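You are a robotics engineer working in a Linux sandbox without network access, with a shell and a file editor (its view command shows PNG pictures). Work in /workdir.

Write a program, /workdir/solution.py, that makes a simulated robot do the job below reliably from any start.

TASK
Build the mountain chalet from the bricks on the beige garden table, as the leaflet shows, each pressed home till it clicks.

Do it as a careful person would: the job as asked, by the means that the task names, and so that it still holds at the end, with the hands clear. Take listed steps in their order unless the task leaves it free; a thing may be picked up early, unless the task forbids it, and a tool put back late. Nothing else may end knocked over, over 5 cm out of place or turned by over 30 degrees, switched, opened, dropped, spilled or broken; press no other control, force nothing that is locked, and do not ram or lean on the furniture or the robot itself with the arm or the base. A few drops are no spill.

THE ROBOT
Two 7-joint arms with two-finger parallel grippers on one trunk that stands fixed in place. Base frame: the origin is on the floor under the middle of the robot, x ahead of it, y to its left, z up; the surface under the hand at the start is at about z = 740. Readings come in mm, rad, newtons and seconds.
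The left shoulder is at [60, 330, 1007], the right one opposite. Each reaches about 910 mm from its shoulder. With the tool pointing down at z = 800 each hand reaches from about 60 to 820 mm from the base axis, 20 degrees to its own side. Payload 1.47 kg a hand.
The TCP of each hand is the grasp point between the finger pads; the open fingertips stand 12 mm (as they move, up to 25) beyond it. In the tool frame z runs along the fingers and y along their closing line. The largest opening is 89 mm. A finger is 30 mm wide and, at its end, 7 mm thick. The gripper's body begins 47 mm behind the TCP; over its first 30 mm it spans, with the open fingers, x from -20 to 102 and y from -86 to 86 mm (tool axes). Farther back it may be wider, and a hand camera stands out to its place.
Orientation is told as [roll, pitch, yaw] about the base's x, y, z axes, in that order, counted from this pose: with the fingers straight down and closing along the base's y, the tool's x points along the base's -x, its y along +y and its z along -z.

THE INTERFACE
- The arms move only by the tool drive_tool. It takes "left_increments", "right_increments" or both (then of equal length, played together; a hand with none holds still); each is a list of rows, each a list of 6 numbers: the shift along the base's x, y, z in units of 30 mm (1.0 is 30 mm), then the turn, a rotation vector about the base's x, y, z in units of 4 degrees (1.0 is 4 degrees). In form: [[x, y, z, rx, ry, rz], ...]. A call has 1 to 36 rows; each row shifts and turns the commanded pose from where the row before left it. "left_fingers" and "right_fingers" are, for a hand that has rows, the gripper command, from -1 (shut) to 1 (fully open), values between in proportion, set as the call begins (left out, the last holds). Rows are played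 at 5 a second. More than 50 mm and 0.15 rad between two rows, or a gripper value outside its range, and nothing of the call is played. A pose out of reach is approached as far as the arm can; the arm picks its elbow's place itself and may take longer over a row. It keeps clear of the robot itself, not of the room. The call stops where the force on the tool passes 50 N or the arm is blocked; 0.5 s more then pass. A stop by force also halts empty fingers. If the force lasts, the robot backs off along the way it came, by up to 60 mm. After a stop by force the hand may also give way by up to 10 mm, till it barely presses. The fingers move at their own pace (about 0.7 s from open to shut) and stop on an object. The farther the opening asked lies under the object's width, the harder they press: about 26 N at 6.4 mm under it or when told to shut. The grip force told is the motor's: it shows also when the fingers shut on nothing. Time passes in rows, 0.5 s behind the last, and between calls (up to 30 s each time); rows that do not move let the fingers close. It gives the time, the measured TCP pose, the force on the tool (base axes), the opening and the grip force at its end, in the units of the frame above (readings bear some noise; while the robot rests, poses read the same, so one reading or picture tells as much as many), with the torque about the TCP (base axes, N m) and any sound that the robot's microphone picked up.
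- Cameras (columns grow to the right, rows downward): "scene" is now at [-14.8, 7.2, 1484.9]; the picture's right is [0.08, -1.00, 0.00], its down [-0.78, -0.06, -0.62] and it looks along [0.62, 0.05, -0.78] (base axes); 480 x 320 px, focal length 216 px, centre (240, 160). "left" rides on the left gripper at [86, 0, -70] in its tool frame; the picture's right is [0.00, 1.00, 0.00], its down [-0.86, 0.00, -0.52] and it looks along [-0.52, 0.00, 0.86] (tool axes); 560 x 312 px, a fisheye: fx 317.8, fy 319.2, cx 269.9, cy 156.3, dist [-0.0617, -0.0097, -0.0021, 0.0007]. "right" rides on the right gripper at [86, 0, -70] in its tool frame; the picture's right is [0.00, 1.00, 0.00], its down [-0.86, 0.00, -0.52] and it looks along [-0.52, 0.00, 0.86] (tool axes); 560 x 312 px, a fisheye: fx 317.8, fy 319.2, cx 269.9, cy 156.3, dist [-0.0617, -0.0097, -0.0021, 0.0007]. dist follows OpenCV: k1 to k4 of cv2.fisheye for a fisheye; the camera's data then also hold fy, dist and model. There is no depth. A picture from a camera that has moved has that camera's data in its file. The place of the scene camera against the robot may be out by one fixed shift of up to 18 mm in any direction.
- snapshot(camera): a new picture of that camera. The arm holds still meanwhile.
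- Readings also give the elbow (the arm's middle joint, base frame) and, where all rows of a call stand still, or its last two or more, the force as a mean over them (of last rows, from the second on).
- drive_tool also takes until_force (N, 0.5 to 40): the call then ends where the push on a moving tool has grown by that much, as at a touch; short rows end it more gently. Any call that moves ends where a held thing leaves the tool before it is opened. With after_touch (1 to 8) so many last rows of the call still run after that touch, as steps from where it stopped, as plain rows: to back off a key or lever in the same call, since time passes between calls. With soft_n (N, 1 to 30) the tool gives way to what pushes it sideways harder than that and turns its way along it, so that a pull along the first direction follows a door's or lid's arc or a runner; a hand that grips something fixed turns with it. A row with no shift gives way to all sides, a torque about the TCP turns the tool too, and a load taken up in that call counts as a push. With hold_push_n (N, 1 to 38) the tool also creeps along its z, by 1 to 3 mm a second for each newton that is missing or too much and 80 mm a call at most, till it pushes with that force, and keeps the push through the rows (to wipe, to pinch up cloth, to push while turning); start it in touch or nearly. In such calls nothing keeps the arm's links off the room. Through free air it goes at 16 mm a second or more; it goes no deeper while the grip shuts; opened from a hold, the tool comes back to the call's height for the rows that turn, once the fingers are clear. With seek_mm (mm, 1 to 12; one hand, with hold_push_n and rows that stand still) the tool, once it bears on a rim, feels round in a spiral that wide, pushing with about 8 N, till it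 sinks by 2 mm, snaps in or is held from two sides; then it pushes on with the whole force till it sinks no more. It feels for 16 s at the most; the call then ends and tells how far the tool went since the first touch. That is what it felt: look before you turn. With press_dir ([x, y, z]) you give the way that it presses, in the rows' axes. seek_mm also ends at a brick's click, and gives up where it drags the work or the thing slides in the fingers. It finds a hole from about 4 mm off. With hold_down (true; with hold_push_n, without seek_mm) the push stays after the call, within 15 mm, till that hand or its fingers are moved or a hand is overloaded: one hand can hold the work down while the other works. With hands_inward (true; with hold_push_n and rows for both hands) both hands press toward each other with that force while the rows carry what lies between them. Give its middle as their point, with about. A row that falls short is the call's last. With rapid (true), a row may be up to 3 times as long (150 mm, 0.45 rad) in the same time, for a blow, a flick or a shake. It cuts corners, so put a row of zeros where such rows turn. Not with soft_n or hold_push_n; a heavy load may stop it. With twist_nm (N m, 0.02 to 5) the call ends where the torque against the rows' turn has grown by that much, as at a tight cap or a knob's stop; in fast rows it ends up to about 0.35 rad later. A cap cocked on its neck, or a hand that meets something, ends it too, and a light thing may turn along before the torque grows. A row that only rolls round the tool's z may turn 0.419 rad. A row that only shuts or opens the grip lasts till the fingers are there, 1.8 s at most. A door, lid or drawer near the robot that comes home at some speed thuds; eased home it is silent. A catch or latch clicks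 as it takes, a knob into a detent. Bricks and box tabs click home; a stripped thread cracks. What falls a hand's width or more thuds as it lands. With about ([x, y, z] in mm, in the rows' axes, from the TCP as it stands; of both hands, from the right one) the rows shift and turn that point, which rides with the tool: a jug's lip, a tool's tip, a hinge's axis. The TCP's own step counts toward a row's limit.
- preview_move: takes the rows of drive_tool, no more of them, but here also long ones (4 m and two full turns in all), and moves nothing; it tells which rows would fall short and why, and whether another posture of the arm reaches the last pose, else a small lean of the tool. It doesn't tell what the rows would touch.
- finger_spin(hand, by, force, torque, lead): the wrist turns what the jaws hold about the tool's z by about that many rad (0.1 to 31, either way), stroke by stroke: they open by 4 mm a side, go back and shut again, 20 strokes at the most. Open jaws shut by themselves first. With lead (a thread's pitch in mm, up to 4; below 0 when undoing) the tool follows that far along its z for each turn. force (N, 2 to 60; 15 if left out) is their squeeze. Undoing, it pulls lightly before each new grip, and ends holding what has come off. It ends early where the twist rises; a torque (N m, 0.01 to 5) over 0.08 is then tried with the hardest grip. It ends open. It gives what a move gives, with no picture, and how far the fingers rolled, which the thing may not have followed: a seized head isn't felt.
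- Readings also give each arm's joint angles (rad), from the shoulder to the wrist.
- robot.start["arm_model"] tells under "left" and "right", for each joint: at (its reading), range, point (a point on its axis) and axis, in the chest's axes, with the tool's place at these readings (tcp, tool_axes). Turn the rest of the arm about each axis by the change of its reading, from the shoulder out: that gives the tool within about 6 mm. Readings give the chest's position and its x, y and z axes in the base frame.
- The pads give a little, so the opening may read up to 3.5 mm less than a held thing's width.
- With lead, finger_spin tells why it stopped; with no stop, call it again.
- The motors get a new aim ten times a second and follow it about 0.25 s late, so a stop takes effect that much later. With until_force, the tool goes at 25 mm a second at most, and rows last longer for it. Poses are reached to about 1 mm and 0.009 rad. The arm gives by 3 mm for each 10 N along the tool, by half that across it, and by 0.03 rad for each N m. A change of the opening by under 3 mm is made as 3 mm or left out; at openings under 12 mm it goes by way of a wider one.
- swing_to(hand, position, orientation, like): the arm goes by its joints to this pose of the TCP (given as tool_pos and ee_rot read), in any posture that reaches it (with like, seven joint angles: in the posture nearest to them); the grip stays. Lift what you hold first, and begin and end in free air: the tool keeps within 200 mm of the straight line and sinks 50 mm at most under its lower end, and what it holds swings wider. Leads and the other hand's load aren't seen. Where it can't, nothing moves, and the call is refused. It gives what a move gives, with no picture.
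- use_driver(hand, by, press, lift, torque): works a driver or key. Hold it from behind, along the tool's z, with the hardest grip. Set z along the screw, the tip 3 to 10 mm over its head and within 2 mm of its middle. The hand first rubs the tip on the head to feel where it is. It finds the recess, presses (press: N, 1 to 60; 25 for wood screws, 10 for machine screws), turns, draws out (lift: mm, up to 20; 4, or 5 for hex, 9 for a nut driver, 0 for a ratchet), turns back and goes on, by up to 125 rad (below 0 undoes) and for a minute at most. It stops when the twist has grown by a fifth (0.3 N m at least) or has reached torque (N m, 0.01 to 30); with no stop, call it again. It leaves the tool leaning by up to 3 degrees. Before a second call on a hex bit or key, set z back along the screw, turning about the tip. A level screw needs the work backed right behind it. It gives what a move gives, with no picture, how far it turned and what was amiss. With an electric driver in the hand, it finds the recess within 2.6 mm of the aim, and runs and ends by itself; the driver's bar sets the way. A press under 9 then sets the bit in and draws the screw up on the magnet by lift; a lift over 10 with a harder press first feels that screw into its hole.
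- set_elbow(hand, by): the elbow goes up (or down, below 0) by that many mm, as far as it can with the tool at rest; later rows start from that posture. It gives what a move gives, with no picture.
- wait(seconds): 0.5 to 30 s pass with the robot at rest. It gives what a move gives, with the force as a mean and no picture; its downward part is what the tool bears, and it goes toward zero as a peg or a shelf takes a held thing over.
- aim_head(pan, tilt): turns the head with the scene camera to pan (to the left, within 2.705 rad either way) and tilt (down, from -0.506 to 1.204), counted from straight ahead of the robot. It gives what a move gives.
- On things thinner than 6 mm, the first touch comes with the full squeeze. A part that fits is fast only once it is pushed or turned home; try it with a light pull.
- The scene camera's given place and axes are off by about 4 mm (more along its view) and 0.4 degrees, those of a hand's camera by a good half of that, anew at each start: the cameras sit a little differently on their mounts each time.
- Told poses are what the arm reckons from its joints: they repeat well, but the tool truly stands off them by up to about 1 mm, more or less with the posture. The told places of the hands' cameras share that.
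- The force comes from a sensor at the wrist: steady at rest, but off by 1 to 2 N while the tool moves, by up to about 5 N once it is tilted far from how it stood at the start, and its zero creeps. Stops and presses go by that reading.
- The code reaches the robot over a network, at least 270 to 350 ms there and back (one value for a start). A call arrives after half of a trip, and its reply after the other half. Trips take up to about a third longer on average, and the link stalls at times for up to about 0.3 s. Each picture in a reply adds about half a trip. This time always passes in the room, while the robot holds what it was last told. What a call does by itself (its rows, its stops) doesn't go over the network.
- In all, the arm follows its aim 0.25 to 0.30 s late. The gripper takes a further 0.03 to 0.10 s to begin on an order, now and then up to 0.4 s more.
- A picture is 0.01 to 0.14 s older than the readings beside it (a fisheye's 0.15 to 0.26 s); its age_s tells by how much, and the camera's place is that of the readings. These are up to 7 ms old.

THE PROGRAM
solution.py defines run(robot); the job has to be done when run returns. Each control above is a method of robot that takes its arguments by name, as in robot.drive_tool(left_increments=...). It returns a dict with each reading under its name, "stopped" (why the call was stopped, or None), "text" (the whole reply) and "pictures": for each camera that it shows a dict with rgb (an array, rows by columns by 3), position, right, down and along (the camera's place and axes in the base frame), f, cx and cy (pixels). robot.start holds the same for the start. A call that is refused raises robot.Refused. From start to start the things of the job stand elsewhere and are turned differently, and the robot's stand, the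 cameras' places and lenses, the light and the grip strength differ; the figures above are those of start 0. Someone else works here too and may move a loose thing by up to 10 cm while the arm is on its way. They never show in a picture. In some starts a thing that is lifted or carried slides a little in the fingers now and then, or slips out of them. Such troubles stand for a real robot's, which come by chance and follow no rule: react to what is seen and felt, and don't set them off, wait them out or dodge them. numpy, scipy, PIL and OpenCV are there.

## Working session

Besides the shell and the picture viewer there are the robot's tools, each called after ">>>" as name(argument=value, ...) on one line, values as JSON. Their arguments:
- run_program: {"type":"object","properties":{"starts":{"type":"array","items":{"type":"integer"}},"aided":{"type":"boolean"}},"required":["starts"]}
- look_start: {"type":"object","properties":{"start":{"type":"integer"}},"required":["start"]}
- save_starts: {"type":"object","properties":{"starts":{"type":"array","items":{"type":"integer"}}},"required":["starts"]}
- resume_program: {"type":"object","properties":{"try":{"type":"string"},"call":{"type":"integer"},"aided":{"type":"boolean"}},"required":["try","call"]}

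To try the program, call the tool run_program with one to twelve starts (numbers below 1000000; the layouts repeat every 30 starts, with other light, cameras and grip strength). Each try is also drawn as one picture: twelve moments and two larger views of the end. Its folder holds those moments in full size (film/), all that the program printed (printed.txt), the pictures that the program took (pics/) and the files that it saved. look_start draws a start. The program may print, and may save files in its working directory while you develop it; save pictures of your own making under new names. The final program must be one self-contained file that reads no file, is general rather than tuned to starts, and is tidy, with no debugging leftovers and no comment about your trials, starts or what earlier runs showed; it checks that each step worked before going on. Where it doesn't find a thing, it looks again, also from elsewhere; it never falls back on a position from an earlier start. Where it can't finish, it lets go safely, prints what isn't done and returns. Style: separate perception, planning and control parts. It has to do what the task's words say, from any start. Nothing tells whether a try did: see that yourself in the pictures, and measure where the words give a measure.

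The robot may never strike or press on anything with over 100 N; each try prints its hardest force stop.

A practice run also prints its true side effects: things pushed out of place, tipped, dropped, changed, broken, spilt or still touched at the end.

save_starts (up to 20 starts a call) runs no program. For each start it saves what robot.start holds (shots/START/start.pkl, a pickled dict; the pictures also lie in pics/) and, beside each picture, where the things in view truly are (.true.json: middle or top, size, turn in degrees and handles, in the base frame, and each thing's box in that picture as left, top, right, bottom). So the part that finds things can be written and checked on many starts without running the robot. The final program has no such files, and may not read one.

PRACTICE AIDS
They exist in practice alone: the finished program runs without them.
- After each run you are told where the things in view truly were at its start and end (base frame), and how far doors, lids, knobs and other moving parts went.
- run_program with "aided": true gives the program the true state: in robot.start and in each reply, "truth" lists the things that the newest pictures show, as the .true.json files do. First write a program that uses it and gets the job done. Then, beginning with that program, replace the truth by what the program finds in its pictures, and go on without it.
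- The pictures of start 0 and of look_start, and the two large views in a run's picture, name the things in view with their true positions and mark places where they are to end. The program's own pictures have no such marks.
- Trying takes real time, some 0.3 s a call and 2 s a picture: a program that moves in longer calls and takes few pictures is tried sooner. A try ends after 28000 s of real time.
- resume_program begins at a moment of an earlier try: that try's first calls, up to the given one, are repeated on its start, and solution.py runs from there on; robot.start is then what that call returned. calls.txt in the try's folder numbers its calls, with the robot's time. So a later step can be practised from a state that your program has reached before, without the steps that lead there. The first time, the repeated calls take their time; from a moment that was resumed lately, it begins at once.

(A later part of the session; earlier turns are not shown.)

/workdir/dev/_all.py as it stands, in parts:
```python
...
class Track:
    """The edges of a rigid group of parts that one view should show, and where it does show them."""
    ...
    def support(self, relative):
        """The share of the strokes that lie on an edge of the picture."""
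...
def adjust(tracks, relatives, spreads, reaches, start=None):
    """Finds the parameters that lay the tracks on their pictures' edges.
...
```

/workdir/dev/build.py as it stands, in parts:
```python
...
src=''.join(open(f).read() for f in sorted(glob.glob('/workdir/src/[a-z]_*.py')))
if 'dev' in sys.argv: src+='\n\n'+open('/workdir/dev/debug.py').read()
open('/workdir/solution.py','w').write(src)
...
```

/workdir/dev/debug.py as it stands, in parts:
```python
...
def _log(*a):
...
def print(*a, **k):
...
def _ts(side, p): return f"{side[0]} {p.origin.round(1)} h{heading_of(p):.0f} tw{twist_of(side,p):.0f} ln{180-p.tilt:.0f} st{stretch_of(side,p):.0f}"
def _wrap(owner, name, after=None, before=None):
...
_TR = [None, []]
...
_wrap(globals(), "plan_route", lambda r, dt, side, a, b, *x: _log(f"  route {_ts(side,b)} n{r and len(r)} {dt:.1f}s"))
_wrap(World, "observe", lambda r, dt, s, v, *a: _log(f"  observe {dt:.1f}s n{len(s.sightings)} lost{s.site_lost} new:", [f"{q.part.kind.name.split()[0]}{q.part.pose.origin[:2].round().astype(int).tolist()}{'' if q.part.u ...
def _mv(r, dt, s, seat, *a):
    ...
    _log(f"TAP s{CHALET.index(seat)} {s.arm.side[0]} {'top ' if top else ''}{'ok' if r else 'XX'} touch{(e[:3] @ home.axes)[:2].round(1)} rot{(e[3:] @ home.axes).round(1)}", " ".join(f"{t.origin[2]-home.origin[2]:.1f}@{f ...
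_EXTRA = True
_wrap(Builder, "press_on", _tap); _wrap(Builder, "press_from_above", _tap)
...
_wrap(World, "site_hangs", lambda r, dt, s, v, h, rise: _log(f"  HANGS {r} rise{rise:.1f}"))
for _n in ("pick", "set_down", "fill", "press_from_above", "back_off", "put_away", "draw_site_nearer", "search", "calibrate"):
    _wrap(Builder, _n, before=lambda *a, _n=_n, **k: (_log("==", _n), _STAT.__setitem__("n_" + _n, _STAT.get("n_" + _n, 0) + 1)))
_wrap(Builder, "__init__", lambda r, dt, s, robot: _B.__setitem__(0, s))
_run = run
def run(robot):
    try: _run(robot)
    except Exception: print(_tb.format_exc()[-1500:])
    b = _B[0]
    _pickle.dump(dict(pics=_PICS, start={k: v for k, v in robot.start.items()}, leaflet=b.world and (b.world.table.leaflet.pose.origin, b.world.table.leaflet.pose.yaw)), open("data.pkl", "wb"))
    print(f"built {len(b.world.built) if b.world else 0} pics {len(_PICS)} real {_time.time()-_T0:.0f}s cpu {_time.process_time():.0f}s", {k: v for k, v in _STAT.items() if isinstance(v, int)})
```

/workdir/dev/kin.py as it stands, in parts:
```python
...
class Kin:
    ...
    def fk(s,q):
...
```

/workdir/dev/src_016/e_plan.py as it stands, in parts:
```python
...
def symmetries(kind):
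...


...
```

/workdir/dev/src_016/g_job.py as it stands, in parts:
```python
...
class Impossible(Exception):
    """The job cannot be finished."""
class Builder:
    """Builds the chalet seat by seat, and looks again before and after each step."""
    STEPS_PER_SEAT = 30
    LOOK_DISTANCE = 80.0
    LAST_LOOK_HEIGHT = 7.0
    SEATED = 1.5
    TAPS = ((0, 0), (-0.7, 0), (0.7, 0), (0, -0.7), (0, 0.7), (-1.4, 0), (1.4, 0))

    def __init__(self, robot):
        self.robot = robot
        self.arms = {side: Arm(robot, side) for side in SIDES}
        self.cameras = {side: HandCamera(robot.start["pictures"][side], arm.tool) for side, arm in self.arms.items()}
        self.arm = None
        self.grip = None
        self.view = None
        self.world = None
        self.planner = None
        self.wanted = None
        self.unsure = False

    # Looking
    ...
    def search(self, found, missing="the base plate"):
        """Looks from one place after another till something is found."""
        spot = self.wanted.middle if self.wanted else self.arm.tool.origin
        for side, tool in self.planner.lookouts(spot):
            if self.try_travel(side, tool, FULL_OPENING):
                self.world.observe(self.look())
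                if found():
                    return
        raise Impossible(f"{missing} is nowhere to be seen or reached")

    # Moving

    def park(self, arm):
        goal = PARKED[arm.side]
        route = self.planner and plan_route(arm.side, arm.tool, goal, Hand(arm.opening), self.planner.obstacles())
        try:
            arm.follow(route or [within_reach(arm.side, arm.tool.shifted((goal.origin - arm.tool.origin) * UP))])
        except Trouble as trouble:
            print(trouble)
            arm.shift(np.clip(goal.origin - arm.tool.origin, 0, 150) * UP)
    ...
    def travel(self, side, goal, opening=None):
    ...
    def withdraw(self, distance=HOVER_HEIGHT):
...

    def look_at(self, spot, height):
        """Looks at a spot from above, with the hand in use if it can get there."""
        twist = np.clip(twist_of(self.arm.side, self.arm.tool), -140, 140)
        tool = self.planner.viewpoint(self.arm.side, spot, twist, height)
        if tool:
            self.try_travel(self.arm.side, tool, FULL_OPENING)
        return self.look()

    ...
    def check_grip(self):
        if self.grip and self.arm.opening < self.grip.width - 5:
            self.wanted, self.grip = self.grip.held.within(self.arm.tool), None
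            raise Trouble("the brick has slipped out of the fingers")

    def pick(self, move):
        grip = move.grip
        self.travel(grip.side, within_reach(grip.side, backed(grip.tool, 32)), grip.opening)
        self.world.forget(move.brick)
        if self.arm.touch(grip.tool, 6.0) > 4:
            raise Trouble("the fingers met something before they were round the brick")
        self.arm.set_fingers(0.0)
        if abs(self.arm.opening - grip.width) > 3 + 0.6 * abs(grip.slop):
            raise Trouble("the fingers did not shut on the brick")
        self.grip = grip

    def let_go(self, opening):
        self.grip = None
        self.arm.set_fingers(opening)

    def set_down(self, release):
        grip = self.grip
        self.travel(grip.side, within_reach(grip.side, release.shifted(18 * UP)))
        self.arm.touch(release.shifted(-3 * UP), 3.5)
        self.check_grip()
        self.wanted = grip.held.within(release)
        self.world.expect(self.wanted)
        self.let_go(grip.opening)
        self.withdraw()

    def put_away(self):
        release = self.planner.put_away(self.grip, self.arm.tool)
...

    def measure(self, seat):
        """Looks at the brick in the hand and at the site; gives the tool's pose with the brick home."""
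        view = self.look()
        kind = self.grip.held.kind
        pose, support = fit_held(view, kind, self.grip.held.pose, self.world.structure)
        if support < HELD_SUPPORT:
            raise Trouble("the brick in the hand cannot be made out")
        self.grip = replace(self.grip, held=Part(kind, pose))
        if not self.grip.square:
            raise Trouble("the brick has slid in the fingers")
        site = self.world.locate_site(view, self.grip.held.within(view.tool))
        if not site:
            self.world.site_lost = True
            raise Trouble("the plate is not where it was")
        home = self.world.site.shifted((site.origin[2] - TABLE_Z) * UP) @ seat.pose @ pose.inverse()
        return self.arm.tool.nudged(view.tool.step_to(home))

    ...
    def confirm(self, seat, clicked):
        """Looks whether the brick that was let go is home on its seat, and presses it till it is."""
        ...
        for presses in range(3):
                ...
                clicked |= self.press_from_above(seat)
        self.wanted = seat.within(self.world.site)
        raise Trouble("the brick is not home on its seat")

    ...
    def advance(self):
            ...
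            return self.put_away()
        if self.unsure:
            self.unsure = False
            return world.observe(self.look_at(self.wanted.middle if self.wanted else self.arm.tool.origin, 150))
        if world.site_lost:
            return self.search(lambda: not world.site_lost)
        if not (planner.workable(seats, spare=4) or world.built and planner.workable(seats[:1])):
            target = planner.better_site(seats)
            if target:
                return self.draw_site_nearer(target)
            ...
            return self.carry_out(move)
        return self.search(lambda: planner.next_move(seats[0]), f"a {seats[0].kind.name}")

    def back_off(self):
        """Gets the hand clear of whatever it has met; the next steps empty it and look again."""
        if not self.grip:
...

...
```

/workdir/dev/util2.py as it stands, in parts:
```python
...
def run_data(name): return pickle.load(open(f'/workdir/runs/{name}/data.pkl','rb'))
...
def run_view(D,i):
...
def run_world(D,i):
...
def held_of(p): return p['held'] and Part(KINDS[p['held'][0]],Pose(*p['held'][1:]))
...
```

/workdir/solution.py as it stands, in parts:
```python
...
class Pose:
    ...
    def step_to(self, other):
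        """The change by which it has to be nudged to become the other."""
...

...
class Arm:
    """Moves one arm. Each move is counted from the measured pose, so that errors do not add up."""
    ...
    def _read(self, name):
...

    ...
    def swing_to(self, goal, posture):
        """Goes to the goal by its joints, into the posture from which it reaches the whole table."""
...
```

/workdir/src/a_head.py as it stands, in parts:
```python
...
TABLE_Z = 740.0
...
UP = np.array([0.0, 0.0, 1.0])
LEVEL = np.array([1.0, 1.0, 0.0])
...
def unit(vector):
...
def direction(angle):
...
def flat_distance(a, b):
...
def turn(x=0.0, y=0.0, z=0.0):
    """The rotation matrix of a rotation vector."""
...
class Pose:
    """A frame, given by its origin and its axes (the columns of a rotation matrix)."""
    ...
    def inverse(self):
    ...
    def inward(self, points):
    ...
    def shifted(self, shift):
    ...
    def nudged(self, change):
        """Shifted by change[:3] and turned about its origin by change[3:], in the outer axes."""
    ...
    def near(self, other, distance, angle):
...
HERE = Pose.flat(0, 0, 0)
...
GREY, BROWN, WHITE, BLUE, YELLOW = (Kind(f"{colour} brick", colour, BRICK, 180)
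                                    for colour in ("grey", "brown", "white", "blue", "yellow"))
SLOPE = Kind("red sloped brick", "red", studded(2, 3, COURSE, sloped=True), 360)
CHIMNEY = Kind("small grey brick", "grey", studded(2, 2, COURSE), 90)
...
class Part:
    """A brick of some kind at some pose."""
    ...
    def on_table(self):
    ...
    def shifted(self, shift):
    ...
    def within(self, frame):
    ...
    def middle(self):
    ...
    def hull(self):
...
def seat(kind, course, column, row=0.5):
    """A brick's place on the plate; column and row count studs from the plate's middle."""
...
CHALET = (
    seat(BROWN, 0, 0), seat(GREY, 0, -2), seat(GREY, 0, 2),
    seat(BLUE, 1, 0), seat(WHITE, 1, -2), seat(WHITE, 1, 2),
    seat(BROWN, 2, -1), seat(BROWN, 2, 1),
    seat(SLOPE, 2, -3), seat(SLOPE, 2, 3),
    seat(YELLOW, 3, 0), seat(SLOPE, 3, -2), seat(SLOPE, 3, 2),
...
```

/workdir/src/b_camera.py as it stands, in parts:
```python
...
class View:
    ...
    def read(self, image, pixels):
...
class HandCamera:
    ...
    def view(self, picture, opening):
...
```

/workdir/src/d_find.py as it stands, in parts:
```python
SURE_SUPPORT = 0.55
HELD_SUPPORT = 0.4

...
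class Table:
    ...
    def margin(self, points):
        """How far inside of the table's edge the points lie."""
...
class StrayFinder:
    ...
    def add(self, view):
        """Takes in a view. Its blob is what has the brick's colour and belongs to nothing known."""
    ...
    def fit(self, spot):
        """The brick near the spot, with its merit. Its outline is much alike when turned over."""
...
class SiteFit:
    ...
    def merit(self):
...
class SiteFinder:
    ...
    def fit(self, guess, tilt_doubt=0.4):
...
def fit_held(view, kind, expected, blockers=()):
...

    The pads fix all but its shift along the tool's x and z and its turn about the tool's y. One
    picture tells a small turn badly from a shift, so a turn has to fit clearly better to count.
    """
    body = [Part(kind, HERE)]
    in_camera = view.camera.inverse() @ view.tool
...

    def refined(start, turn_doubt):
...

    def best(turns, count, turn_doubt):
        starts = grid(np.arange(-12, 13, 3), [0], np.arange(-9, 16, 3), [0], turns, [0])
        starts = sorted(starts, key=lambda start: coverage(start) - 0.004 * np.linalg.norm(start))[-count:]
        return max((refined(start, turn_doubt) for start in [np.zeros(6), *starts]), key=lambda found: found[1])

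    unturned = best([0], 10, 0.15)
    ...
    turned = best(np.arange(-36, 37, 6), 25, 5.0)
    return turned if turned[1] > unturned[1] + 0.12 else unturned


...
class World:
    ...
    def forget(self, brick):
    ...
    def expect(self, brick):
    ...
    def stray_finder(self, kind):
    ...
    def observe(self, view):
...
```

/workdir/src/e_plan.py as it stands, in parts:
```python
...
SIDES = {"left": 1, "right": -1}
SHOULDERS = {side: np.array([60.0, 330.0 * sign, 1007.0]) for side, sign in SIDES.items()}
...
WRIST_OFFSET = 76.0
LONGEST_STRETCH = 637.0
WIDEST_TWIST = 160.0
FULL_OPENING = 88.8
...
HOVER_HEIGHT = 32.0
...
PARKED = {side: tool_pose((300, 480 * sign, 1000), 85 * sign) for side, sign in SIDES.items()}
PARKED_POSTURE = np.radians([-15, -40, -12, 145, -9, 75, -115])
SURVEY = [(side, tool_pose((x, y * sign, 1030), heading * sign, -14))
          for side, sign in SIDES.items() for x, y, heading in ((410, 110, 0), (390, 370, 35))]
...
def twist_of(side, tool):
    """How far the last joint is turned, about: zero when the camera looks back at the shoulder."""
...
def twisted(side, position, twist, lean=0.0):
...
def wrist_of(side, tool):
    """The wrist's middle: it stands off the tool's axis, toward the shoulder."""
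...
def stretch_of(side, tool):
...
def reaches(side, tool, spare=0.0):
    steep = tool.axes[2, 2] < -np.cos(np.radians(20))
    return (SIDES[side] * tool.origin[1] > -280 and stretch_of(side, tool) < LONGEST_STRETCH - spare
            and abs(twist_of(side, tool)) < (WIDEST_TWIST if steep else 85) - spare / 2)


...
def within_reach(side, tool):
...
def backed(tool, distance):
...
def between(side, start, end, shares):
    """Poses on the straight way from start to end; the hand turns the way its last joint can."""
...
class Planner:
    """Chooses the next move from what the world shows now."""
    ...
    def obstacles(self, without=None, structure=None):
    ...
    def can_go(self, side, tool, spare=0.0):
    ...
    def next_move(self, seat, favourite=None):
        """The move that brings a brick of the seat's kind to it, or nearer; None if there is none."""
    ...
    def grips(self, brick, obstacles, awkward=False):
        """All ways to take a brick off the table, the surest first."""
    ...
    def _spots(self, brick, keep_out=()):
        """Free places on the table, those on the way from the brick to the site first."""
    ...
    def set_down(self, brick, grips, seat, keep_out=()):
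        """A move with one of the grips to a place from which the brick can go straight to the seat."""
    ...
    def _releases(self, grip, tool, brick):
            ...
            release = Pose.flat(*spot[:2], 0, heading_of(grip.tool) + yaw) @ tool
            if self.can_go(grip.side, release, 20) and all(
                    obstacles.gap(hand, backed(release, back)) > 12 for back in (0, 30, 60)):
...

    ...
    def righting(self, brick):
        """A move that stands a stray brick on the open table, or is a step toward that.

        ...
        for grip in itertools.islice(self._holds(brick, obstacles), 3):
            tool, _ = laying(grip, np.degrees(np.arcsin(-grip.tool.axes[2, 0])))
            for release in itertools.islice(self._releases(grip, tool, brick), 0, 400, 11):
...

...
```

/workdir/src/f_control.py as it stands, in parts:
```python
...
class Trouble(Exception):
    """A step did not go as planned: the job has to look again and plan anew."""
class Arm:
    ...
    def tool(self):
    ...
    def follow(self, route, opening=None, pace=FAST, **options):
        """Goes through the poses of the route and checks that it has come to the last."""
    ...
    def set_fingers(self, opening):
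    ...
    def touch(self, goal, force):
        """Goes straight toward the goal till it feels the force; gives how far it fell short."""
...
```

```bash
cd /workdir && python - <<'EOF'
p='src/e_plan.py'; s=open(p).read()
s=s.replace("np.arcsin(-grip.tool.axes[2, 0])","np.arcsin(grip.tool.axes[2, 0])")
open(p,'w').write(s)
p='dev/debug.py'; s=open(p).read()
s=s.replace("{'' if q.part.upright else 'T'}","")
open(p,'w').write(s)

p='src/g_job.py'; s=open(p).read()
s=s.replace('''        self.wanted = None
        self.unsure = False
''','''        self.wanted = None
''')
s=s.replace('''    # Moving
''','''    def examine(self, kind, spot):
        """Looks from several sides for a brick that may lie anyhow near a spot; None if there is none."""
        finder = self.world.stray_finder(kind)
        sign = np.copysign(1, twist_of(self.arm.side, self.arm.tool))
        for twist in (120, 0, -120, -60, 60):
            by_site = flat_distance(spot, self.world.site.origin) < 170
            finder.add(self.look_at(spot, max(110, by_site * (self.world.height + 75)), sign * twist))
            spot, views = finder.spot(spot)
            if views > 2.3:
                break
        sighting = views > 1.3 and finder.fit(spot)
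        return sighting.part if sighting and sighting.merit > 1.2 else None

    def notice_stray(self, kind):
        """Whether the last view shows a brick of this kind that does not stand on the table."""
        finder = self.world.stray_finder(kind)
        finder.add(self.view)
        spot, views = finder.spot(self.arm.tool.origin)
        brick = views and self.examine(kind, spot)
        if brick:
            self.world.strays.append(brick)
        return bool(brick)

    # Moving
''')
s=s.replace('''    def look_at(self, spot, height):
        """Looks at a spot from above, with the hand in use if it can get there."""
        twist = np.clip(twist_of(self.arm.side, self.arm.tool), -140, 140)
''','''    def look_at(self, spot, height, twist=None):
        """Looks at a spot from above, with the hand in use if it can get there."""
        if twist is None:
            twist = np.clip(twist_of(self.arm.side, self.arm.tool), -140, 140)
''')
s=s.replace('''            self.wanted, self.grip = self.grip.held.within(self.arm.tool), None
''','''            self.world.strays.append(self.grip.held.within(self.arm.tool).on_table())
            self.grip = None
''')
old=s[s.index('    def pick(self, move):'):s.index('    def let_go(')]
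new='''    def pick(self, move):
        grip = move.grip
        self.travel(grip.side, within_reach(grip.side, backed(grip.tool, 32)), grip.opening)
        self.world.forget(move.brick)
        if self.arm.touch(grip.tool, 6.0) < 4:
            self.arm.set_fingers(0.0)
            if abs(self.arm.opening - grip.width) < 3 + 0.6 * abs(grip.slop):
                self.grip = grip
                return
        self.world.strays.append(move.brick)
        raise Trouble("the fingers did not get round the brick")

'''
s=s.replace(old,new)
old=s[s.index('    def set_down(self, release):'):s.index('    def measure(self, seat):')]
new='''    def set_down(self, release, sure=True):
        """Lays the brick in the hand on the table; unless it is sure to stand, it counts as a stray."""
        grip = self.grip
        self.travel(grip.side, within_reach(grip.side, release.shifted(18 * UP)))
        self.arm.touch(release.shifted(-3 * UP), 3.5)
        self.check_grip()
        self.wanted = grip.held.within(release)
        self.let_go(grip.opening)
        if sure:
            self.world.expect(self.wanted)
        else:
            self.world.strays.append(self.wanted)
        self.withdraw(HOVER_HEIGHT if sure else 60)

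    def put_away(self):
        self.check_grip()
        release = self.planner.put_away(self.grip, self.arm.tool)
        if not release:
            raise Impossible("there is no room to lay down the brick in the hand")
        self.set_down(release, sure=False)

    def recover(self, seat):
        """Finds the last stray brick and, unless it stands on the table, takes a step toward that."""
        world, expected = self.world, self.world.strays[-1]
        brick = self.wanted = self.examine(expected.kind, expected.middle)
        world.forget(expected)
        if not brick:
            return world.observe(self.view)
        if brick.standing:
            return world.expect(brick.on_table())
        place = world.site @ seat.pose
        if brick.kind is seat.kind and any(place.near(brick.pose @ turned, 3.2, 3) for turned in symmetries(brick.kind)):
            return self.confirm(seat, clicked=False)
        world.strays.append(brick)
        world.observe(self.view)
        move = self.planner.righting(brick)
        if not move:
            raise Impossible(f"a fallen {brick.kind.name} cannot be taken up")
        self.pick(move)
        self.set_down(move.release, sure=move.brick is not brick)

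'''
s=s.replace(old,new)
s=s.replace('''        self.wanted = seat.within(self.world.site)
        raise Trouble("the brick is not home on its seat")''','''        self.world.strays.append(seat.within(self.world.site))
        raise Trouble("the brick is not home on its seat")''')
s=s.replace('''        if self.unsure:
            self.unsure = False
            return world.observe(self.look_at(self.wanted.middle if self.wanted else self.arm.tool.origin, 150))
        if world.site_lost:
            return self.search(lambda: not world.site_lost)
''','''        if world.site_lost:
            return self.search(lambda: not world.site_lost)
        if world.strays:
            return self.recover(seats[0])
''')
s=s.replace('''        return self.search(lambda: planner.next_move(seats[0]), f"a {seats[0].kind.name}")''','''        kind = seats[0].kind
        return self.search(lambda: planner.next_move(seats[0]) or self.notice_stray(kind), f"a {kind.name}")''')
s=s.replace('''        self.withdraw()
        self.unsure = True
''','''        self.withdraw()
''')
s=s.replace("the next steps empty it and look again","the next steps empty it and look for the brick")
open(p,'w').write(s)
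EOF
sed -n '/def confirm/,/def fill/p' src/g_job.py; grep -n "slid in" -B14 runs/016_start108/log.txt | cut -c1-200
```

```text
    def confirm(self, seat, clicked):
        """Looks whether the brick that was let go is home on its seat, and presses it till it is."""
        standoff = self.world.standoff(self.look(), seat)
        for presses in range(3):
            if standoff is None or presses:
                view = self.look_at(seat.within(self.world.site).middle, seat.middle[2] + 65 + 15 * presses)
                standoff = self.world.standoff(view, seat)
            home = clicked if standoff is None else standoff < self.SEATED and (clicked or presses == 2)
            if home:
                return self.world.built.append(seat)
            if standoff is not None and presses < 2:
                clicked |= self.press_from_above(seat)
        self.world.strays.append(seat.within(self.world.site))
        raise Trouble("the brick is not home on its seat")

    def fill(self, seat, home):
409-  route l [ 485.2 -128.6  802.7] h-268 tw-41 ln0 st551 n3 0.0s
410-    t420 n5 d[  0.   -0.6 -47.8] -> l [ 485.1 -128.6  803. ] h-268 tw-41 ln0 st552 F[0.4 0.  0. ] op61.6 q[63, 43, -20, -51]  
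411-    t423 n8 d[  0.1   0.  -32.3] -> l [ 485.2 -128.4  770.4] h-268 tw-41 ln0 st549 F[ 0.2 -0.6  0. ] op61.6 q[62, 45, -19, -51] 6.0 
412-    t425 n3 d[0. 0. 0.] -> l [ 485.3 -128.5  770.8] h-268 tw-41 ln0 st549 F[ 0.2 -0.4  0.1] op47.5 q[62, 45, -19, -51]  
413-== fill
414-  route l [588.4 -31.1 847.5] h-157 tw57 ln0 st571 n3 0.0s
415-    t430 n22 d[103.1  97.4  76.7] -> l [587.8 -31.  848.1] h-157 tw57 ln0 st571 F[ 0.6 -0.3 -0.1] op47.5 q[63, 48, -43, 39]  
416-  PIC 51 left TRUE brown brick [590.0, -31.0, 829.0] y-67.0 tilt0;
417-  held d[-0.1   0.12  0.84 -0.02 -0.    0.03] sup0.71 0.4s
418-  track [604.7 -15.7 740. ] y-157.0 tilt0.24 sup0.82 agr0.78 shown0.76 moved[ 0.12 -0.23  0.02  0.  ] 0.2s
419-  MEAS seat7 err uvz[ 4.98 -0.86 32.  ] rot[-0.11 -0.15 -0.28]
420-    t435 n12 d[  4.9   1.2 -25. ] -> l [591.9 -30.  822.6] h-157 tw57 ln0 st570 F[ 0.3 -0.4 -0.2] op47.5 q[62, 50, -41, 39]  
421-  PIC 52 left TRUE brown brick [594.0, -30.0, 803.0] y-67.0 tilt0;
422-  held d[13.55 -0.08  2.62 -0.01 -0.01  0.01] sup0.67 0.3s
423:PRINT brown brick: the brick has slid in the fingers
```

```bash
cd /workdir/dev && cat > t32.py <<'EOF'
from util2 import *
rows=[]
for r in range(101,113):
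    D=run_data(f'016_start{r}')
    for i,p in enumerate(D['pics']):
        if not p['held'] or p['built'] not in (7,9,12,13,14,2,5): continue
        h=held_of(p); v=run_view(D,i); w=run_world(D,i); ic=v.camera.inverse()@v.tool; res=[]
        for dx in (0,-13,13):
            best=(0,0)
            for dz in (0,3):
                st=np.array([dx,0,dz,0,0,0.]); t=Track(v,[Part(h.kind,HERE)],v.tool@h.pose.nudged(st),w.structure)
                c=adjust([t],lambda c:[ic@h.pose.nudged(c)],(4,.4,3,.2,.15,.2),(3,2,1.2,.8),st); s=t.support(ic@h.pose.nudged(c))
                if abs(c[0]-dx)<6: best=max(best,(s,c[0]))
            res.append(best[0])
        rows.append((r,i,p['built'],res[0],max(res[1:])))
rows=np.array(rows); o=np.argsort(rows[:,3]-rows[:,4])
print(len(rows)); print(rows[o[:16]]); print(np.percentile(rows[:,3],[0,1,5,50]))
EOF
time python t32.py
```

```text
288
[[110.    79.    12.     0.58   0.78]
 [103.    81.    12.     0.6    0.8 ]
 [110.    52.     7.     0.66   0.85]
 [111.    63.     7.     0.72   0.9 ]
 [105.    55.     7.     0.7    0.87]
 [108.    56.     7.     0.67   0.84]
 [105.    94.    14.     0.55   0.72]
 [107.    43.     5.     0.72   0.89]
 [105.    65.     9.     0.58   0.74]
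 [108.    27.     2.     0.7    0.86]
 [105.    29.     2.     0.72   0.88]
 [111.    73.     9.     0.63   0.78]
 [103.    56.     7.     0.7    0.84]
 [107.    53.     7.     0.71   0.85]
 [108.    43.     5.     0.76   0.89]
 [105.    44.     5.     0.75   0.87]]
[0.35 0.37 0.62 0.73]
real	0m22.170s
user	0m21.352s
sys	0m0.625s
```

```bash
cd /workdir && python - <<'EOF'
p='src/d_find.py'; s=open(p).read()
s=s.replace('''    The pads fix all but its shift along the tool's x and z and its turn about the tool's y. One
    picture tells a small turn badly from a shift, so a turn has to fit clearly better to count.
''','''    The pads fix all but its shift along the tool's x and z and its turn about the tool's y. One
    picture tells a small turn badly from a shift, and the studs look alike after a shift by one of
    them, so a turn or a long shift has to fit clearly better to count.
''')
s=s.replace('''        return max((refined(start, turn_doubt) for start in [np.zeros(6), *starts]), key=lambda found: found[1])
''','''        return max((refined(start, turn_doubt) for start in [np.zeros(6), *starts]), key=merit)
''')
s=s.replace('''    def best(turns, count, turn_doubt):''','''    def merit(found):
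        return found[1] - 0.03 * max(abs(found[0].origin[0] - expected.origin[0]) - 4, 0)

    def best(turns, count, turn_doubt):''')
s=s.replace("return turned if turned[1] > unturned[1] + 0.12 else unturned","return turned if merit(turned) > merit(unturned) + 0.12 else unturned")
s=s.replace("HELD_SUPPORT = 0.4","HELD_SUPPORT = 0.45")
open(p,'w').write(s)
EOF
grep -h "  held d" runs/016_start*/log.txt | sed 's/.*sup//' | awk '{print $1}' | sort | head -20 | tr '\n' ' '; echo; grep -h "^TAP" runs/016_start106/log.txt | head -12 | cut -c1-200; grep -h "^TAP s4" runs/016_start111/log.txt | cut -c1-200;  grep -h "^TAP s15\|HANGS\|STANDOFF s15" runs/016_start107/log.txt | tail -8| cut -c1-200
```

```text
0.35 0.36 0.36 0.37 0.38 0.55 0.55 0.57 0.57 0.59 0.60 0.60 0.61 0.61 0.61 0.62 0.62 0.62 0.62 0.63 
TAP s0 l ok touch[ 0.8 -0.3] rot[-0.1 -0.1  0.1] 3.2@3 3.1@6 2.9@10 2.7@13 0.2@14 0.1@18 | bias [-0.2 -0.  -0. ] slip [-0.1 -0. ] sup0.83
TAP s1 l ok touch[0.9 0.2] rot[-0.   0.1 -0. ] 3.2@2 3.0@6 2.7@11 2.5@14 0.0@14 0.0@18 -0.6@23 | bias [ 0.1  0.  -0. ] slip [ 0.4 -0.7] sup0.77
TAP s2 l XX touch[ 0.2 -0.1] rot[-0.1 -0.5  0. ] 2.8@3 2.8@8 2.9@11 
TAP s2 l XX touch[0.4 0.1] rot[-0.2 -0.2 -0.1] 2.9@2 2.9@7 3.0@10 2.8@14 
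TAP s2 l XX touch[-0.  -0.1] rot[-0.   0.2 -0.1] 3.4@2 3.4@6 3.4@10 
TAP s2 l XX touch[-0.2  0.1] rot[-0.1 -0.1 -0.1] 3.0@2 3.0@6 3.1@11 
TAP s2 l XX touch[ 0.1 -0.2] rot[-0.  -0.1  0.5] 2.8@4 2.8@10 
TAP s2 l XX touch[ 0.5 -0.3] rot[ 0.   0.4 -0.1] 3.7@2 3.7@6 3.7@10 
TAP s2 l XX touch[0.2 0.5] rot[-0.1  0.2 -0.4] 2.9@6 2.9@10 
TAP s2 l ok touch[0.3 0.1] rot[-0.1 -0.3 -0.1] 2.9@3 2.6@8 2.5@11 2.2@14 -0.5@15 | bias [-0.5  0.1  0.3] slip [-0.  -0.1] sup0.86
TAP s3 l ok touch[ 0.4 -0. ] rot[0.1 0.1 0.2] 3.5@2 3.3@6 3.0@10 2.8@14 0.1@14 0.0@18 -0.3@22 | bias [ 0.5 -0.1 -0.1] slip [ 0.2 -0.5] sup0.79
TAP s4 l ok touch[0.1 0.2] rot[ 0.  -0.2  0.2] 3.8@4 3.4@7 3.2@10 2.9@14 0.3@15 | bias [-0.1 -0.1 -0.1] slip [-0.1 -0.1] sup0.87
TAP s4 r XX touch[-0.1  0.1] rot[-0.2  0.3 -0.1] 3.2@2 3.2@8 3.1@11 
TAP s4 r XX touch[-0.2  0.1] rot[ 0.  -0.1 -0. ] 3.4@2 3.3@7 3.2@11 
TAP s4 r XX touch[-0.1 -0.3] rot[-0.1 -0.2  0.2] 3.2@6 3.1@11 
TAP s4 r XX touch[0.6 0.1] rot[-0.2 -0.2 -0.2] 3.2@2 3.3@7 3.3@10 
TAP s4 r XX touch[ 0.1 -0. ] rot[-0.1  0.  -0. ] 3.4@2 3.4@7 3.3@12 
TAP s4 r ok touch[0.1 0.2] rot[ 0.1 -0.2  0.5] 3.0@4 2.5@8 2.3@12 -0.3@13 -0.5@17 -1.3@21 | bias [-0.3  0.1  0.6] slip [ 0.5 -1. ] sup0.85
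  HANGS False rise6.4
TAP s15 l XX touch[-0. -0.] rot[-0.2 -0.3 -0. ] 3.2@3 3.0@6 2.3@9 0.1@11 0.1@14 0.1@20 
  HANGS True rise4.7
  STANDOFF s15 0.0
TAP s15 l top XX touch[ 0.1 -0. ] rot[ 0.3  0.1 -0.2] -0.5@5 -0.6@10 -0.6@14 -0.7@17 -0.7@22 -0.7@26 -0.7@30 -0.7@34 -0.8@39 -0.5@0 
  STANDOFF s15 -0.1
TAP s15 l top XX touch[-0.6  0.1] rot[ 0.1 -0.3  0.1] -0.5@3 -0.6@8 -0.6@12 -0.7@17 -0.7@21 -0.7@26 -0.7@30 -0.7@33 -0.8@38 -0.8@42 -0.5@1 
  STANDOFF s15 -0.0
```

```bash
cd /workdir && for r in runs/016_start1*; do grep -h "^TAP\|HANGS" $r/log.txt | grep -v " top " | awk '/HANGS True/{printf "h"; next} /HANGS/{next} {if($2!=l){printf " %s:",$2}; l=$2; printf "%s", ($4=="ok"?"o":"X")}' | tr ' ' '\n' | grep X | tr '\n' ' '; done; echo; grep -h "^TAP" runs/016_start1*/log.txt | grep bias | sed 's/.*bias \[//; s/\].*//' | python -c "
import sys,numpy as np
a=np.array([[float(x) for x in l.split()] for l in sys.stdin]); a=a[abs(a[:,0])<5]; print(len(a),np.percentile(a,[10,50,90],axis=0))"
```

```text
s3:Xh s8:Xh s10:Xh s12:Xo s14:Xo s2:XXXXXXXo s9:Xo s10:Xo s15:Xh s6:Xo s13:Xo s14:XXo s4:XXXXXo s14:Xh s0:Xo s5:XXo 
176 [[-0.8 -0.2 -0.1]
 [-0.3  0.1  0.3]
 [ 0.2  0.3  0.7]]
```

```bash
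cd /workdir && python - <<'EOF'
p='src/g_job.py'; s=open(p).read()
s=s.replace('''        home = self.world.site.shifted((site.origin[2] - TABLE_Z) * UP) @ seat.pose @ pose.inverse()
''','''        held = pose.shifted(self.SEEMS_FARTHER * unit(view.tool.inward(view.camera.origin) - pose.origin))
        home = self.world.site.shifted((site.origin[2] - TABLE_Z) * UP) @ seat.pose @ held.inverse()
''')
s=s.replace('''        """Looks at the brick in the hand and at the site; gives the tool's pose with the brick home."""
''','''        """Looks at the brick in the hand and at the site; gives the tool's pose with the brick home.

        Its rounded edges make a brick look a little smaller, and so farther, than it is.
        """
''')
s=s.replace('''    SEATED = 1.5
''','''    SEATED = 1.5
    SEEMS_FARTHER = 0.4
''')
open(p,'w').write(s)
p='dev/debug.py'; s=open(p).read()
s=s.replace('_EXTRA = True','_EXTRA = False')
s=s.replace('''_wrap(Builder, "__init__",''','''def _bs(b): return "None" if not b else f"{b.kind.name} mid{b.middle.round(1)} tilt{b.pose.tilt:.0f} yaw{b.pose.yaw:.0f} xz{b.pose.axes[2,0]:.2f} yz{b.pose.axes[2,1]:.2f} low{b.hull[:,2].min()-TABLE_Z:.1f}"
_wrap(StrayFinder, "spot", lambda r, dt, s, near: _log(f"  spot {r[0]} votes{r[1]:.2f}"))
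_wrap(StrayFinder, "fit", lambda r, dt, s, spot: _log(f"  strayfit {_bs(r.part)} m{r.merit:.2f} views{len(s.blobs)} {dt:.1f}s"))
def _exb(s, kind, spot): _EX.append(dict(kind=kind.name, spot=spot, first=len(_PICS), loose=[(b.kind.name, b.pose.origin, b.pose.axes) for b in s.world.loose]))
def _exa(r, dt, s, kind, spot):
    _EX[-1].update(last=len(_PICS), found=r and (r.pose.origin, r.pose.axes))
    t = min((t for t in _TR[0] or [] if kind.colour in t["name"] and "brick" in t["name"]), key=lambda t: np.linalg.norm(t["centre"] - (r.middle if r else spot)), default=None)
    _log(f"EXAMINE {_bs(r)} site{r and s.world.site.inward(r.middle).round()} | true", t and f"{t['centre']} tilt{t['tilt']}")
_EX = []
_wrap(Builder, "examine", _exa, before=_exb)
_wrap(Planner, "righting", lambda r, dt, s, b: _log(f"RIGHT {dt:.1f}s", r and f"{'' if r.brick is b else 'OTHER '}grip {_ts(r.grip.side, r.grip.tool)} w{r.grip.width:.0f} cost{r.grip.cost:.1f} -> {_ts(r.grip.side, r.release)} tilt{r.grip.held.within(r.release).pose.tilt:.0f} low{r.grip.held.within(r.release).hull[:,2].min()-TABLE_Z:.0f}"))
_DROPS = 0.0
_RNG = [None]; _DONE = set(); _fill = Builder.fill; _pick = Builder.pick; _MODE = [None]
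def _pick2(s, move):
    if _RNG[0] is None: _RNG[0] = np.random.default_rng(int(abs(s.robot.start["left_tool_pos"][0]) * 10))
    _MODE[0] = None
    if move.seat and move.seat not in _DONE and _DROPS:
        _DONE.add(move.seat)
        if _RNG[0].random() < _DROPS: _MODE[0] = _RNG[0].choice(list("AAABBBCCCD"))
    if _MODE[0] == "D":
        g = next((g for g in s.planner.grips(move.brick, s.planner.obstacles(without=move.brick), True) if g.width < 40 and g.slop == 0), None)
        if g: move = replace(move, grip=g)
    return _pick(s, move)
def _fill2(s, seat, home):
    mode, rng = _MODE[0], _RNG[0]
    if not mode: return _fill(s, seat, home)
    arm, side, grip = s.arm, s.arm.side, s.grip
    if mode in "AD":
        spot = next(p for p in s.planner._spots(grip.held.within(arm.tool)) if 450 < flat_distance(p, SHOULDERS[side]) < 640 and flat_distance(p, s.world.site.origin) > 170 and SIDES[side] * p[1] > -60 and s.world.table.margin(p) > 110 and p[0] < 620)
        lean = rng.uniform(55, 88) if mode == "A" else 86
        up = twisted(side, spot + 165 * UP, 0)
        s.travel(side, up); arm.follow([twisted(side, spot + (40 + 1.3 * lean) * UP, 0, lean)])
        arm.set_fingers(grip.width + 14); arm.follow([up], 0.0)
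    else:
        off = direction(rng.uniform(0, 360)) * (rng.uniform(0, 9) if mode == "B" else rng.uniform(15, 60))
        goal = within_reach(side, home.shifted(off + (32 if mode == "B" else 55) * UP).nudged(np.array([0, 0, 0, 0, 0, rng.uniform(-1, 1) * (3 if mode == "B" else 20)])))
        s.travel(side, goal); arm.set_fingers(grip.width + 14); arm.set_fingers(0.0)
    _log(f"DROP {mode} s{CHALET.index(seat)} {seat.kind.name}"); _STAT["drops"] = _STAT.get("drops", 0) + 1
    s.check_grip()
Builder.pick = _pick2; Builder.fill = _fill2
_wrap(Builder, "__init__",''')
s=s.replace("_pickle.dump(dict(pics=_PICS,","_pickle.dump(dict(pics=_PICS, examined=_EX,")
s=s.replace('"draw_site_nearer", "search", "calibrate")','"draw_site_nearer", "search", "calibrate", "recover")')
open(p,'w').write(s)
EOF
cat dev/build.py; cd dev && cat > t33.py <<'EOF'
from util2 import *
from kin import Kin
D=run_data('016_start109'); w=run_world(D,90); P=Planner(w); rng=np.random.default_rng(0)
def rest(kind,ax,x,y,yaw,z=0):
    b=Part(kind,Pose(np.zeros(3),turn(z=yaw)@turn(*ax))); return b.shifted(np.array([x,y,0])-LEVEL*b.middle+(TABLE_Z+z-b.hull[:,2].min())*UP)
def ts(side,p): return f"{side[0]} {p.origin.round()} tw{twist_of(side,p):.0f} ln{np.degrees(np.arcsin(p.axes[2,0])):.0f} st{stretch_of(side,p):.0f}"
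for name,kind,ax in (('side',BLUE,(0,90,0)),('end',BLUE,(90,0,0)),('down',BLUE,(0,180,0)),('face',SLOPE,(0,139.5,0)),('back',SLOPE,(0,-90,0)),('send',SLOPE,(90,0,0)),('cdown',CHIMNEY,(0,180,0))):
    for k in range(4):
        x,y,yaw=rng.uniform(450,740),rng.uniform(60,450),rng.uniform(0,360)
        b=rest(kind,ax,x,y,yaw); w.strays=[b]; t=time.time(); m=P.righting(b)
        if not m: print(name,round(x),round(y),'NONE',time.time()-t); continue
        l=m.grip.held.within(m.release)
        print(name,ts(m.grip.side,m.grip.tool),f'w{m.grip.width:.0f} c{m.grip.cost:.1f} ->',ts(m.grip.side,m.release),f'tilt{l.pose.tilt:.0f} low{l.hull[:,2].min()-740:.0f} {time.time()-t:.1f}s')
EOF
python t33.py
```

```text
import sys,glob
src=''.join(open(f).read() for f in sorted(glob.glob('/workdir/src/[a-z]_*.py')))
if 'dev' in sys.argv: src+='\n\n'+open('/workdir/dev/debug.py').read()
open('/workdir/solution.py','w').write(src)
compile(src,'solution.py','exec')
print(len(src.splitlines()),'lines')
side l [640. 167. 775.] tw31 ln-15 st585 w48 c2.9 -> l [624.  56. 765.] tw41 ln56 st441 tilt19 low0 0.2s
side l [459. 375. 775.] tw-38 ln-15 st380 w48 c2.3 -> l [566.  69. 765.] tw-4 ln56 st362 tilt19 low0 0.2s
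side l [610. 340. 767.] tw15 ln56 st342 w48 c4.9 -> l [647. 127. 767.] tw65 ln-32 st615 tilt2 low0 0.1s
side l [721. 378. 776.] tw-3 ln0 st587 w48 c2.0 -> l [644.  40. 768.] tw27 ln56 st443 tilt34 low-0 0.1s
end l [681.  75. 775.] tw15 ln56 st453 w32 c5.2 -> l [665.  87. 772.] tw75 ln-25 st613 tilt9 low0 0.2s
end l [500. 402. 784.] tw96 ln-15 st368 w32 c2.2 -> l [583.  36. 769.] tw44 ln56 st422 tilt19 low0 0.1s
end l [539. 214. 782.] tw-66 ln-32 st487 w32 c3.8 -> l [597.  55. 769.] tw-53 ln45 st450 tilt13 low0 0.2s
end l [472. 332. 775.] tw-37 ln56 st233 w32 c4.5 -> l [588.  63. 772.] tw50 ln-25 st592 tilt9 low-0 0.2s
down l [615. 210. 768.] tw11 ln45 st361 w48 c4.2 -> l [640. 130. 774.] tw-72 ln-32 st592 tilt103 low0 0.2s
down l [726. 316. 768.] tw55 ln45 st517 w48 c4.7 -> l [666. 128. 774.] tw73 ln-32 st616 tilt103 low0 0.1s
down l [640. 201. 768.] tw61 ln45 st463 w48 c4.5 -> l [647.  88. 774.] tw71 ln-32 st615 tilt103 low0 0.1s
down l [654. 278. 768.] tw-63 ln45 st471 w48 c4.6 -> l [646.  88. 774.] tw74 ln-32 st608 tilt103 low0 0.1s
face l [603. 402. 769.] tw-31 ln-32 st596 w48 c5.1 -> l [601. 108. 772.] tw-1 ln56 st373 tilt51 low0 0.1s
face l [549. 294. 766.] tw-60 ln56 st364 w48 c7.6 -> l [588. 144. 771.] tw-45 ln-32 st590 tilt51 low0 0.1s
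face l [613. 199. 766.] tw-26 ln56 st363 w48 c7.6 -> l [631. 113. 771.] tw72 ln-32 st590 tilt52 low-0 0.1s
face l [700. 140. 766.] tw61 ln56 st531 w48 c8.2 -> l [632.  72. 771.] tw69 ln-32 st614 tilt51 low0 0.1s
back l [473. 390. 775.] tw95 ln-15 st341 w48 c2.1 -> l [568.  69. 765.] tw71 ln56 st473 tilt19 low0 0.1s
back l [504. 396. 767.] tw13 ln56 st253 w48 c4.6 -> l [607.  88. 767.] tw75 ln-32 st571 tilt2 low0 0.1s
back l [552. 117. 775.] tw6 ln-15 st527 w48 c2.8 -> l [564.  45. 765.] tw12 ln56 st370 tilt19 low0 0.2s
back l [665. 145. 767.] tw36 ln56 st437 w48 c5.2 -> l [647.  88. 767.] tw71 ln-32 st615 tilt2 low0 0.2s
send l [570. 133. 784.] tw-36 ln-15 st527 w32 c5.8 -> l [591.  55. 769.] tw-30 ln56 st394 tilt19 low-0 0.2s
send l [603. 185. 775.] tw-13 ln56 st350 w32 c7.9 -> l [627.  65. 772.] tw57 ln-25 st616 tilt9 low0 0.2s
send l [512. 431. 784.] tw29 ln-15 st447 w32 c5.5 -> l [583.  57. 769.] tw39 ln56 st401 tilt19 low0 0.1s
send l [473. 290. 775.] tw69 ln56 st328 w32 c7.8 -> l [587.  65. 772.] tw60 ln-25 st575 tilt9 low0 0.1s
cdown l [578. 443. 771.] tw78 ln-32 st499 w32 c3.8 -> l [605.  71. 768.] tw55 ln56 st454 tilt92 low0 0.1s
cdown l [584. 302. 771.] tw1 ln-32 st592 w32 c4.1 -> l [603.  61. 768.] tw25 ln56 st397 tilt92 low0 0.1s
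cdown l [726. 231. 773.] tw-79 ln-25 st626 w32 c3.8 -> l [679.  77. 769.] tw-65 ln56 st545 tilt99 low0 0.1s
cdown l [597. 256. 771.] tw-69 ln-32 st528 w32 c3.9 -> l [616.  77. 768.] tw-53 ln56 st453 tilt92 low-0 0.1s
```

```bash
cd /workdir && python - <<'EOF'
p='src/e_plan.py'; s=open(p).read()
s=s.replace("LONGEST_STRETCH = 637.0\n","SHORTEST_STRETCH, LONGEST_STRETCH = 280.0, 637.0\n")
s=s.replace("    return (SIDES[side] * tool.origin[1] > -280 and stretch_of(side, tool) < LONGEST_STRETCH - spare\n","    return (SIDES[side] * tool.origin[1] > -280\n            and SHORTEST_STRETCH < stretch_of(side, tool) < LONGEST_STRETCH - spare\n")
s=s.replace("if self.can_go(grip.side, release, 20) and all(","if self.can_go(grip.side, release, 50) and all(")
open(p,'w').write(s)
EOF
cd dev && cat > t34.py <<'EOF'
from util2 import *
from kin import Kin
D=run_data('016_start109'); K=Kin(D['start'],'left'); rng=np.random.default_rng(1)
def ik(q,T,n=6):
    for _ in range(n):
        p,R,P,A=K.fk(q); e=np.r_[(T.origin-p)/200,Rotation.from_matrix(T.axes@R.T).as_rotvec()]
        J=np.vstack([np.cross(A,p-P).T/200,A.T]); dq=J.T@np.linalg.solve(J@J.T+1e-3*np.eye(6),e)
        q=np.clip(q+np.clip(dq,-.2,.2),K.rng[:,0],K.rng[:,1])
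    return q,np.linalg.norm(e)
for lean in (-32,56):
  for tw in (-80,-40,0,40,80):
    out=[]
    for x,y in ((480,330),(600,300),(700,250),(560,50),(640,-50)):
        T=twisted('left',np.array([x,y,768.]),tw,lean)
        if not reaches('left',T): out.append('-'); continue
        q=PARKED_POSTURE.copy(); q,_=ik(q,PARKED['left'],30); mx=0
        for S in between('left',PARKED['left'],T,np.linspace(0,1,40)):
            q2,e=ik(q,S); mx=max(mx,abs(q2-q).max()); q=q2
        p,R,P,A=K.fk(q)
        out.append(f"{'ok' if e<.01 else 'BAD'} q5{np.degrees(q[4]):.0f} q6{np.degrees(q[5]):.0f} q7{np.degrees(q[6]):.0f} d{np.degrees(mx):.0f} wz{P[5][2]-740:.0f}/{wrist_of('left',T)[2]-740:.0f} ez{P[3][2]-740:.0f}")
    print(lean,tw,' | '.join(out))
print([round(stretch_of(s,t)) for s,t in SURVEY])
EOF
python t34.py
```

```text
-32 -80 ok q5-46 q656 q7-33 d3 wz271/254 ez519 | ok q5-41 q663 q7-43 d3 wz267/252 ez464 | ok q5-36 q674 q7-55 d7 wz261/251 ez376 | ok q5-49 q671 q7-42 d5 wz267/252 ez436 | -
-32 -40 ok q5-26 q670 q7-14 d3 wz276/271 ez494 | ok q5-24 q683 q7-22 d5 wz275/270 ez413 | - | ok q5-33 q692 q7-21 d8 wz275/270 ez371 | -
-32 0 ok q5-8 q674 q76 d4 wz277/278 ez482 | ok q5-7 q692 q74 d5 wz278/278 ez384 | - | - | -
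-32 40 ok q510 q665 q726 d5 wz273/271 ez495 | ok q59 q680 q731 d5 wz272/270 ez414 | - | ok q5-1 q686 q737 d5 wz270/270 ez371 | -
-32 80 ok q532 q649 q742 d5 wz267/254 ez521 | ok q527 q657 q751 d6 wz262/252 ez464 | ok q523 q670 q760 d6 wz257/251 ez376 | ok q515 q658 q760 d6 wz257/252 ez436 | -
56 -80 ok q569 q671 q7-157 d3 wz224/189 ez500 | ok q567 q671 q7-144 d2 wz217/183 ez451 | ok q562 q673 q7-130 d3 wz207/179 ez380 | ok q561 q668 q7-138 d3 wz213/182 ez434 | ok q551 q673 q7-120 d6 wz197/178 ez323
56 -40 - | ok q5111 q647 q7-151 d4 wz221/160 ez500 | ok q5103 q639 q7-139 d4 wz214/154 ez455 | ok q5108 q640 q7-149 d4 wz220/158 ez488 | ok q592 q631 q7-132 d3 wz208/152 ez424
56 0 - | BAD q5175 q632 q7-170 d9 wz228/103 ez509 | ok q5173 q622 q7-163 d8 wz226/103 ez461 | BAD q5175 q629 q7-174 d9 wz229/103 ez498 | ok q5171 q615 q7-163 d9 wz226/103 ez432
56 40 - | ok q5175 q6-11 q7-90 d18 wz166/160 ez340 | ok q5175 q6-22 q7-97 d17 wz173/154 ez310 | ok q5175 q6-14 q7-92 d20 wz169/158 ez334 | ok q5175 q6-31 q7-99 d17 wz176/152 ez279
56 80 ok q5119 q6-69 q7-22 d9 wz107/189 ez393 | ok q546 q655 q776 d32 wz151/183 ez220 | BAD q588 q6-79 q7-70 d23 wz148/179 ez232 | BAD q596 q6-90 q7-54 d55 wz150/182 ez239 | BAD q590 q6-70 q7-75 d23 wz180/178 ez242
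[381, 322, 381, 322]
```

```bash
cd /workdir && python dev/build.py && cat >> solution.py <<'EOF'


def run(robot):
    arm = Arm(robot, "left"); Arm(robot, "right").swing_to(PARKED["right"], PARKED_POSTURE); arm.swing_to(PARKED["left"], PARKED_POSTURE)
    def q(): return np.degrees(arm._read("joint angles")).round().astype(int).tolist()
    k = int(abs(robot.start["left_tool_pos"][0]) * 10) % 2
    spots = {0: (600, 300), 1: (560, 60)}
    for x, y in ((600, 300), (560, 60)):
        for tw in (0, 25, -25, 50, -50, 75):
            p = np.array([x, y, 815.0]); level = twisted("left", p, tw); out = f"{x},{y} tw{tw} "
            for goal in (level, twisted("left", p, tw, 56), level):
                t = arm.reading["t"]
                try: arm.follow([goal]); out += f" ok{arm.reading['t'] - t:.0f}s {q()}"
                except Trouble as e: out += f" FAIL {arm.reading['stopped']} {arm.tool.step_to(goal).round()} {q()}"
            print(out)
EOF
```

```text
2140 lines
```

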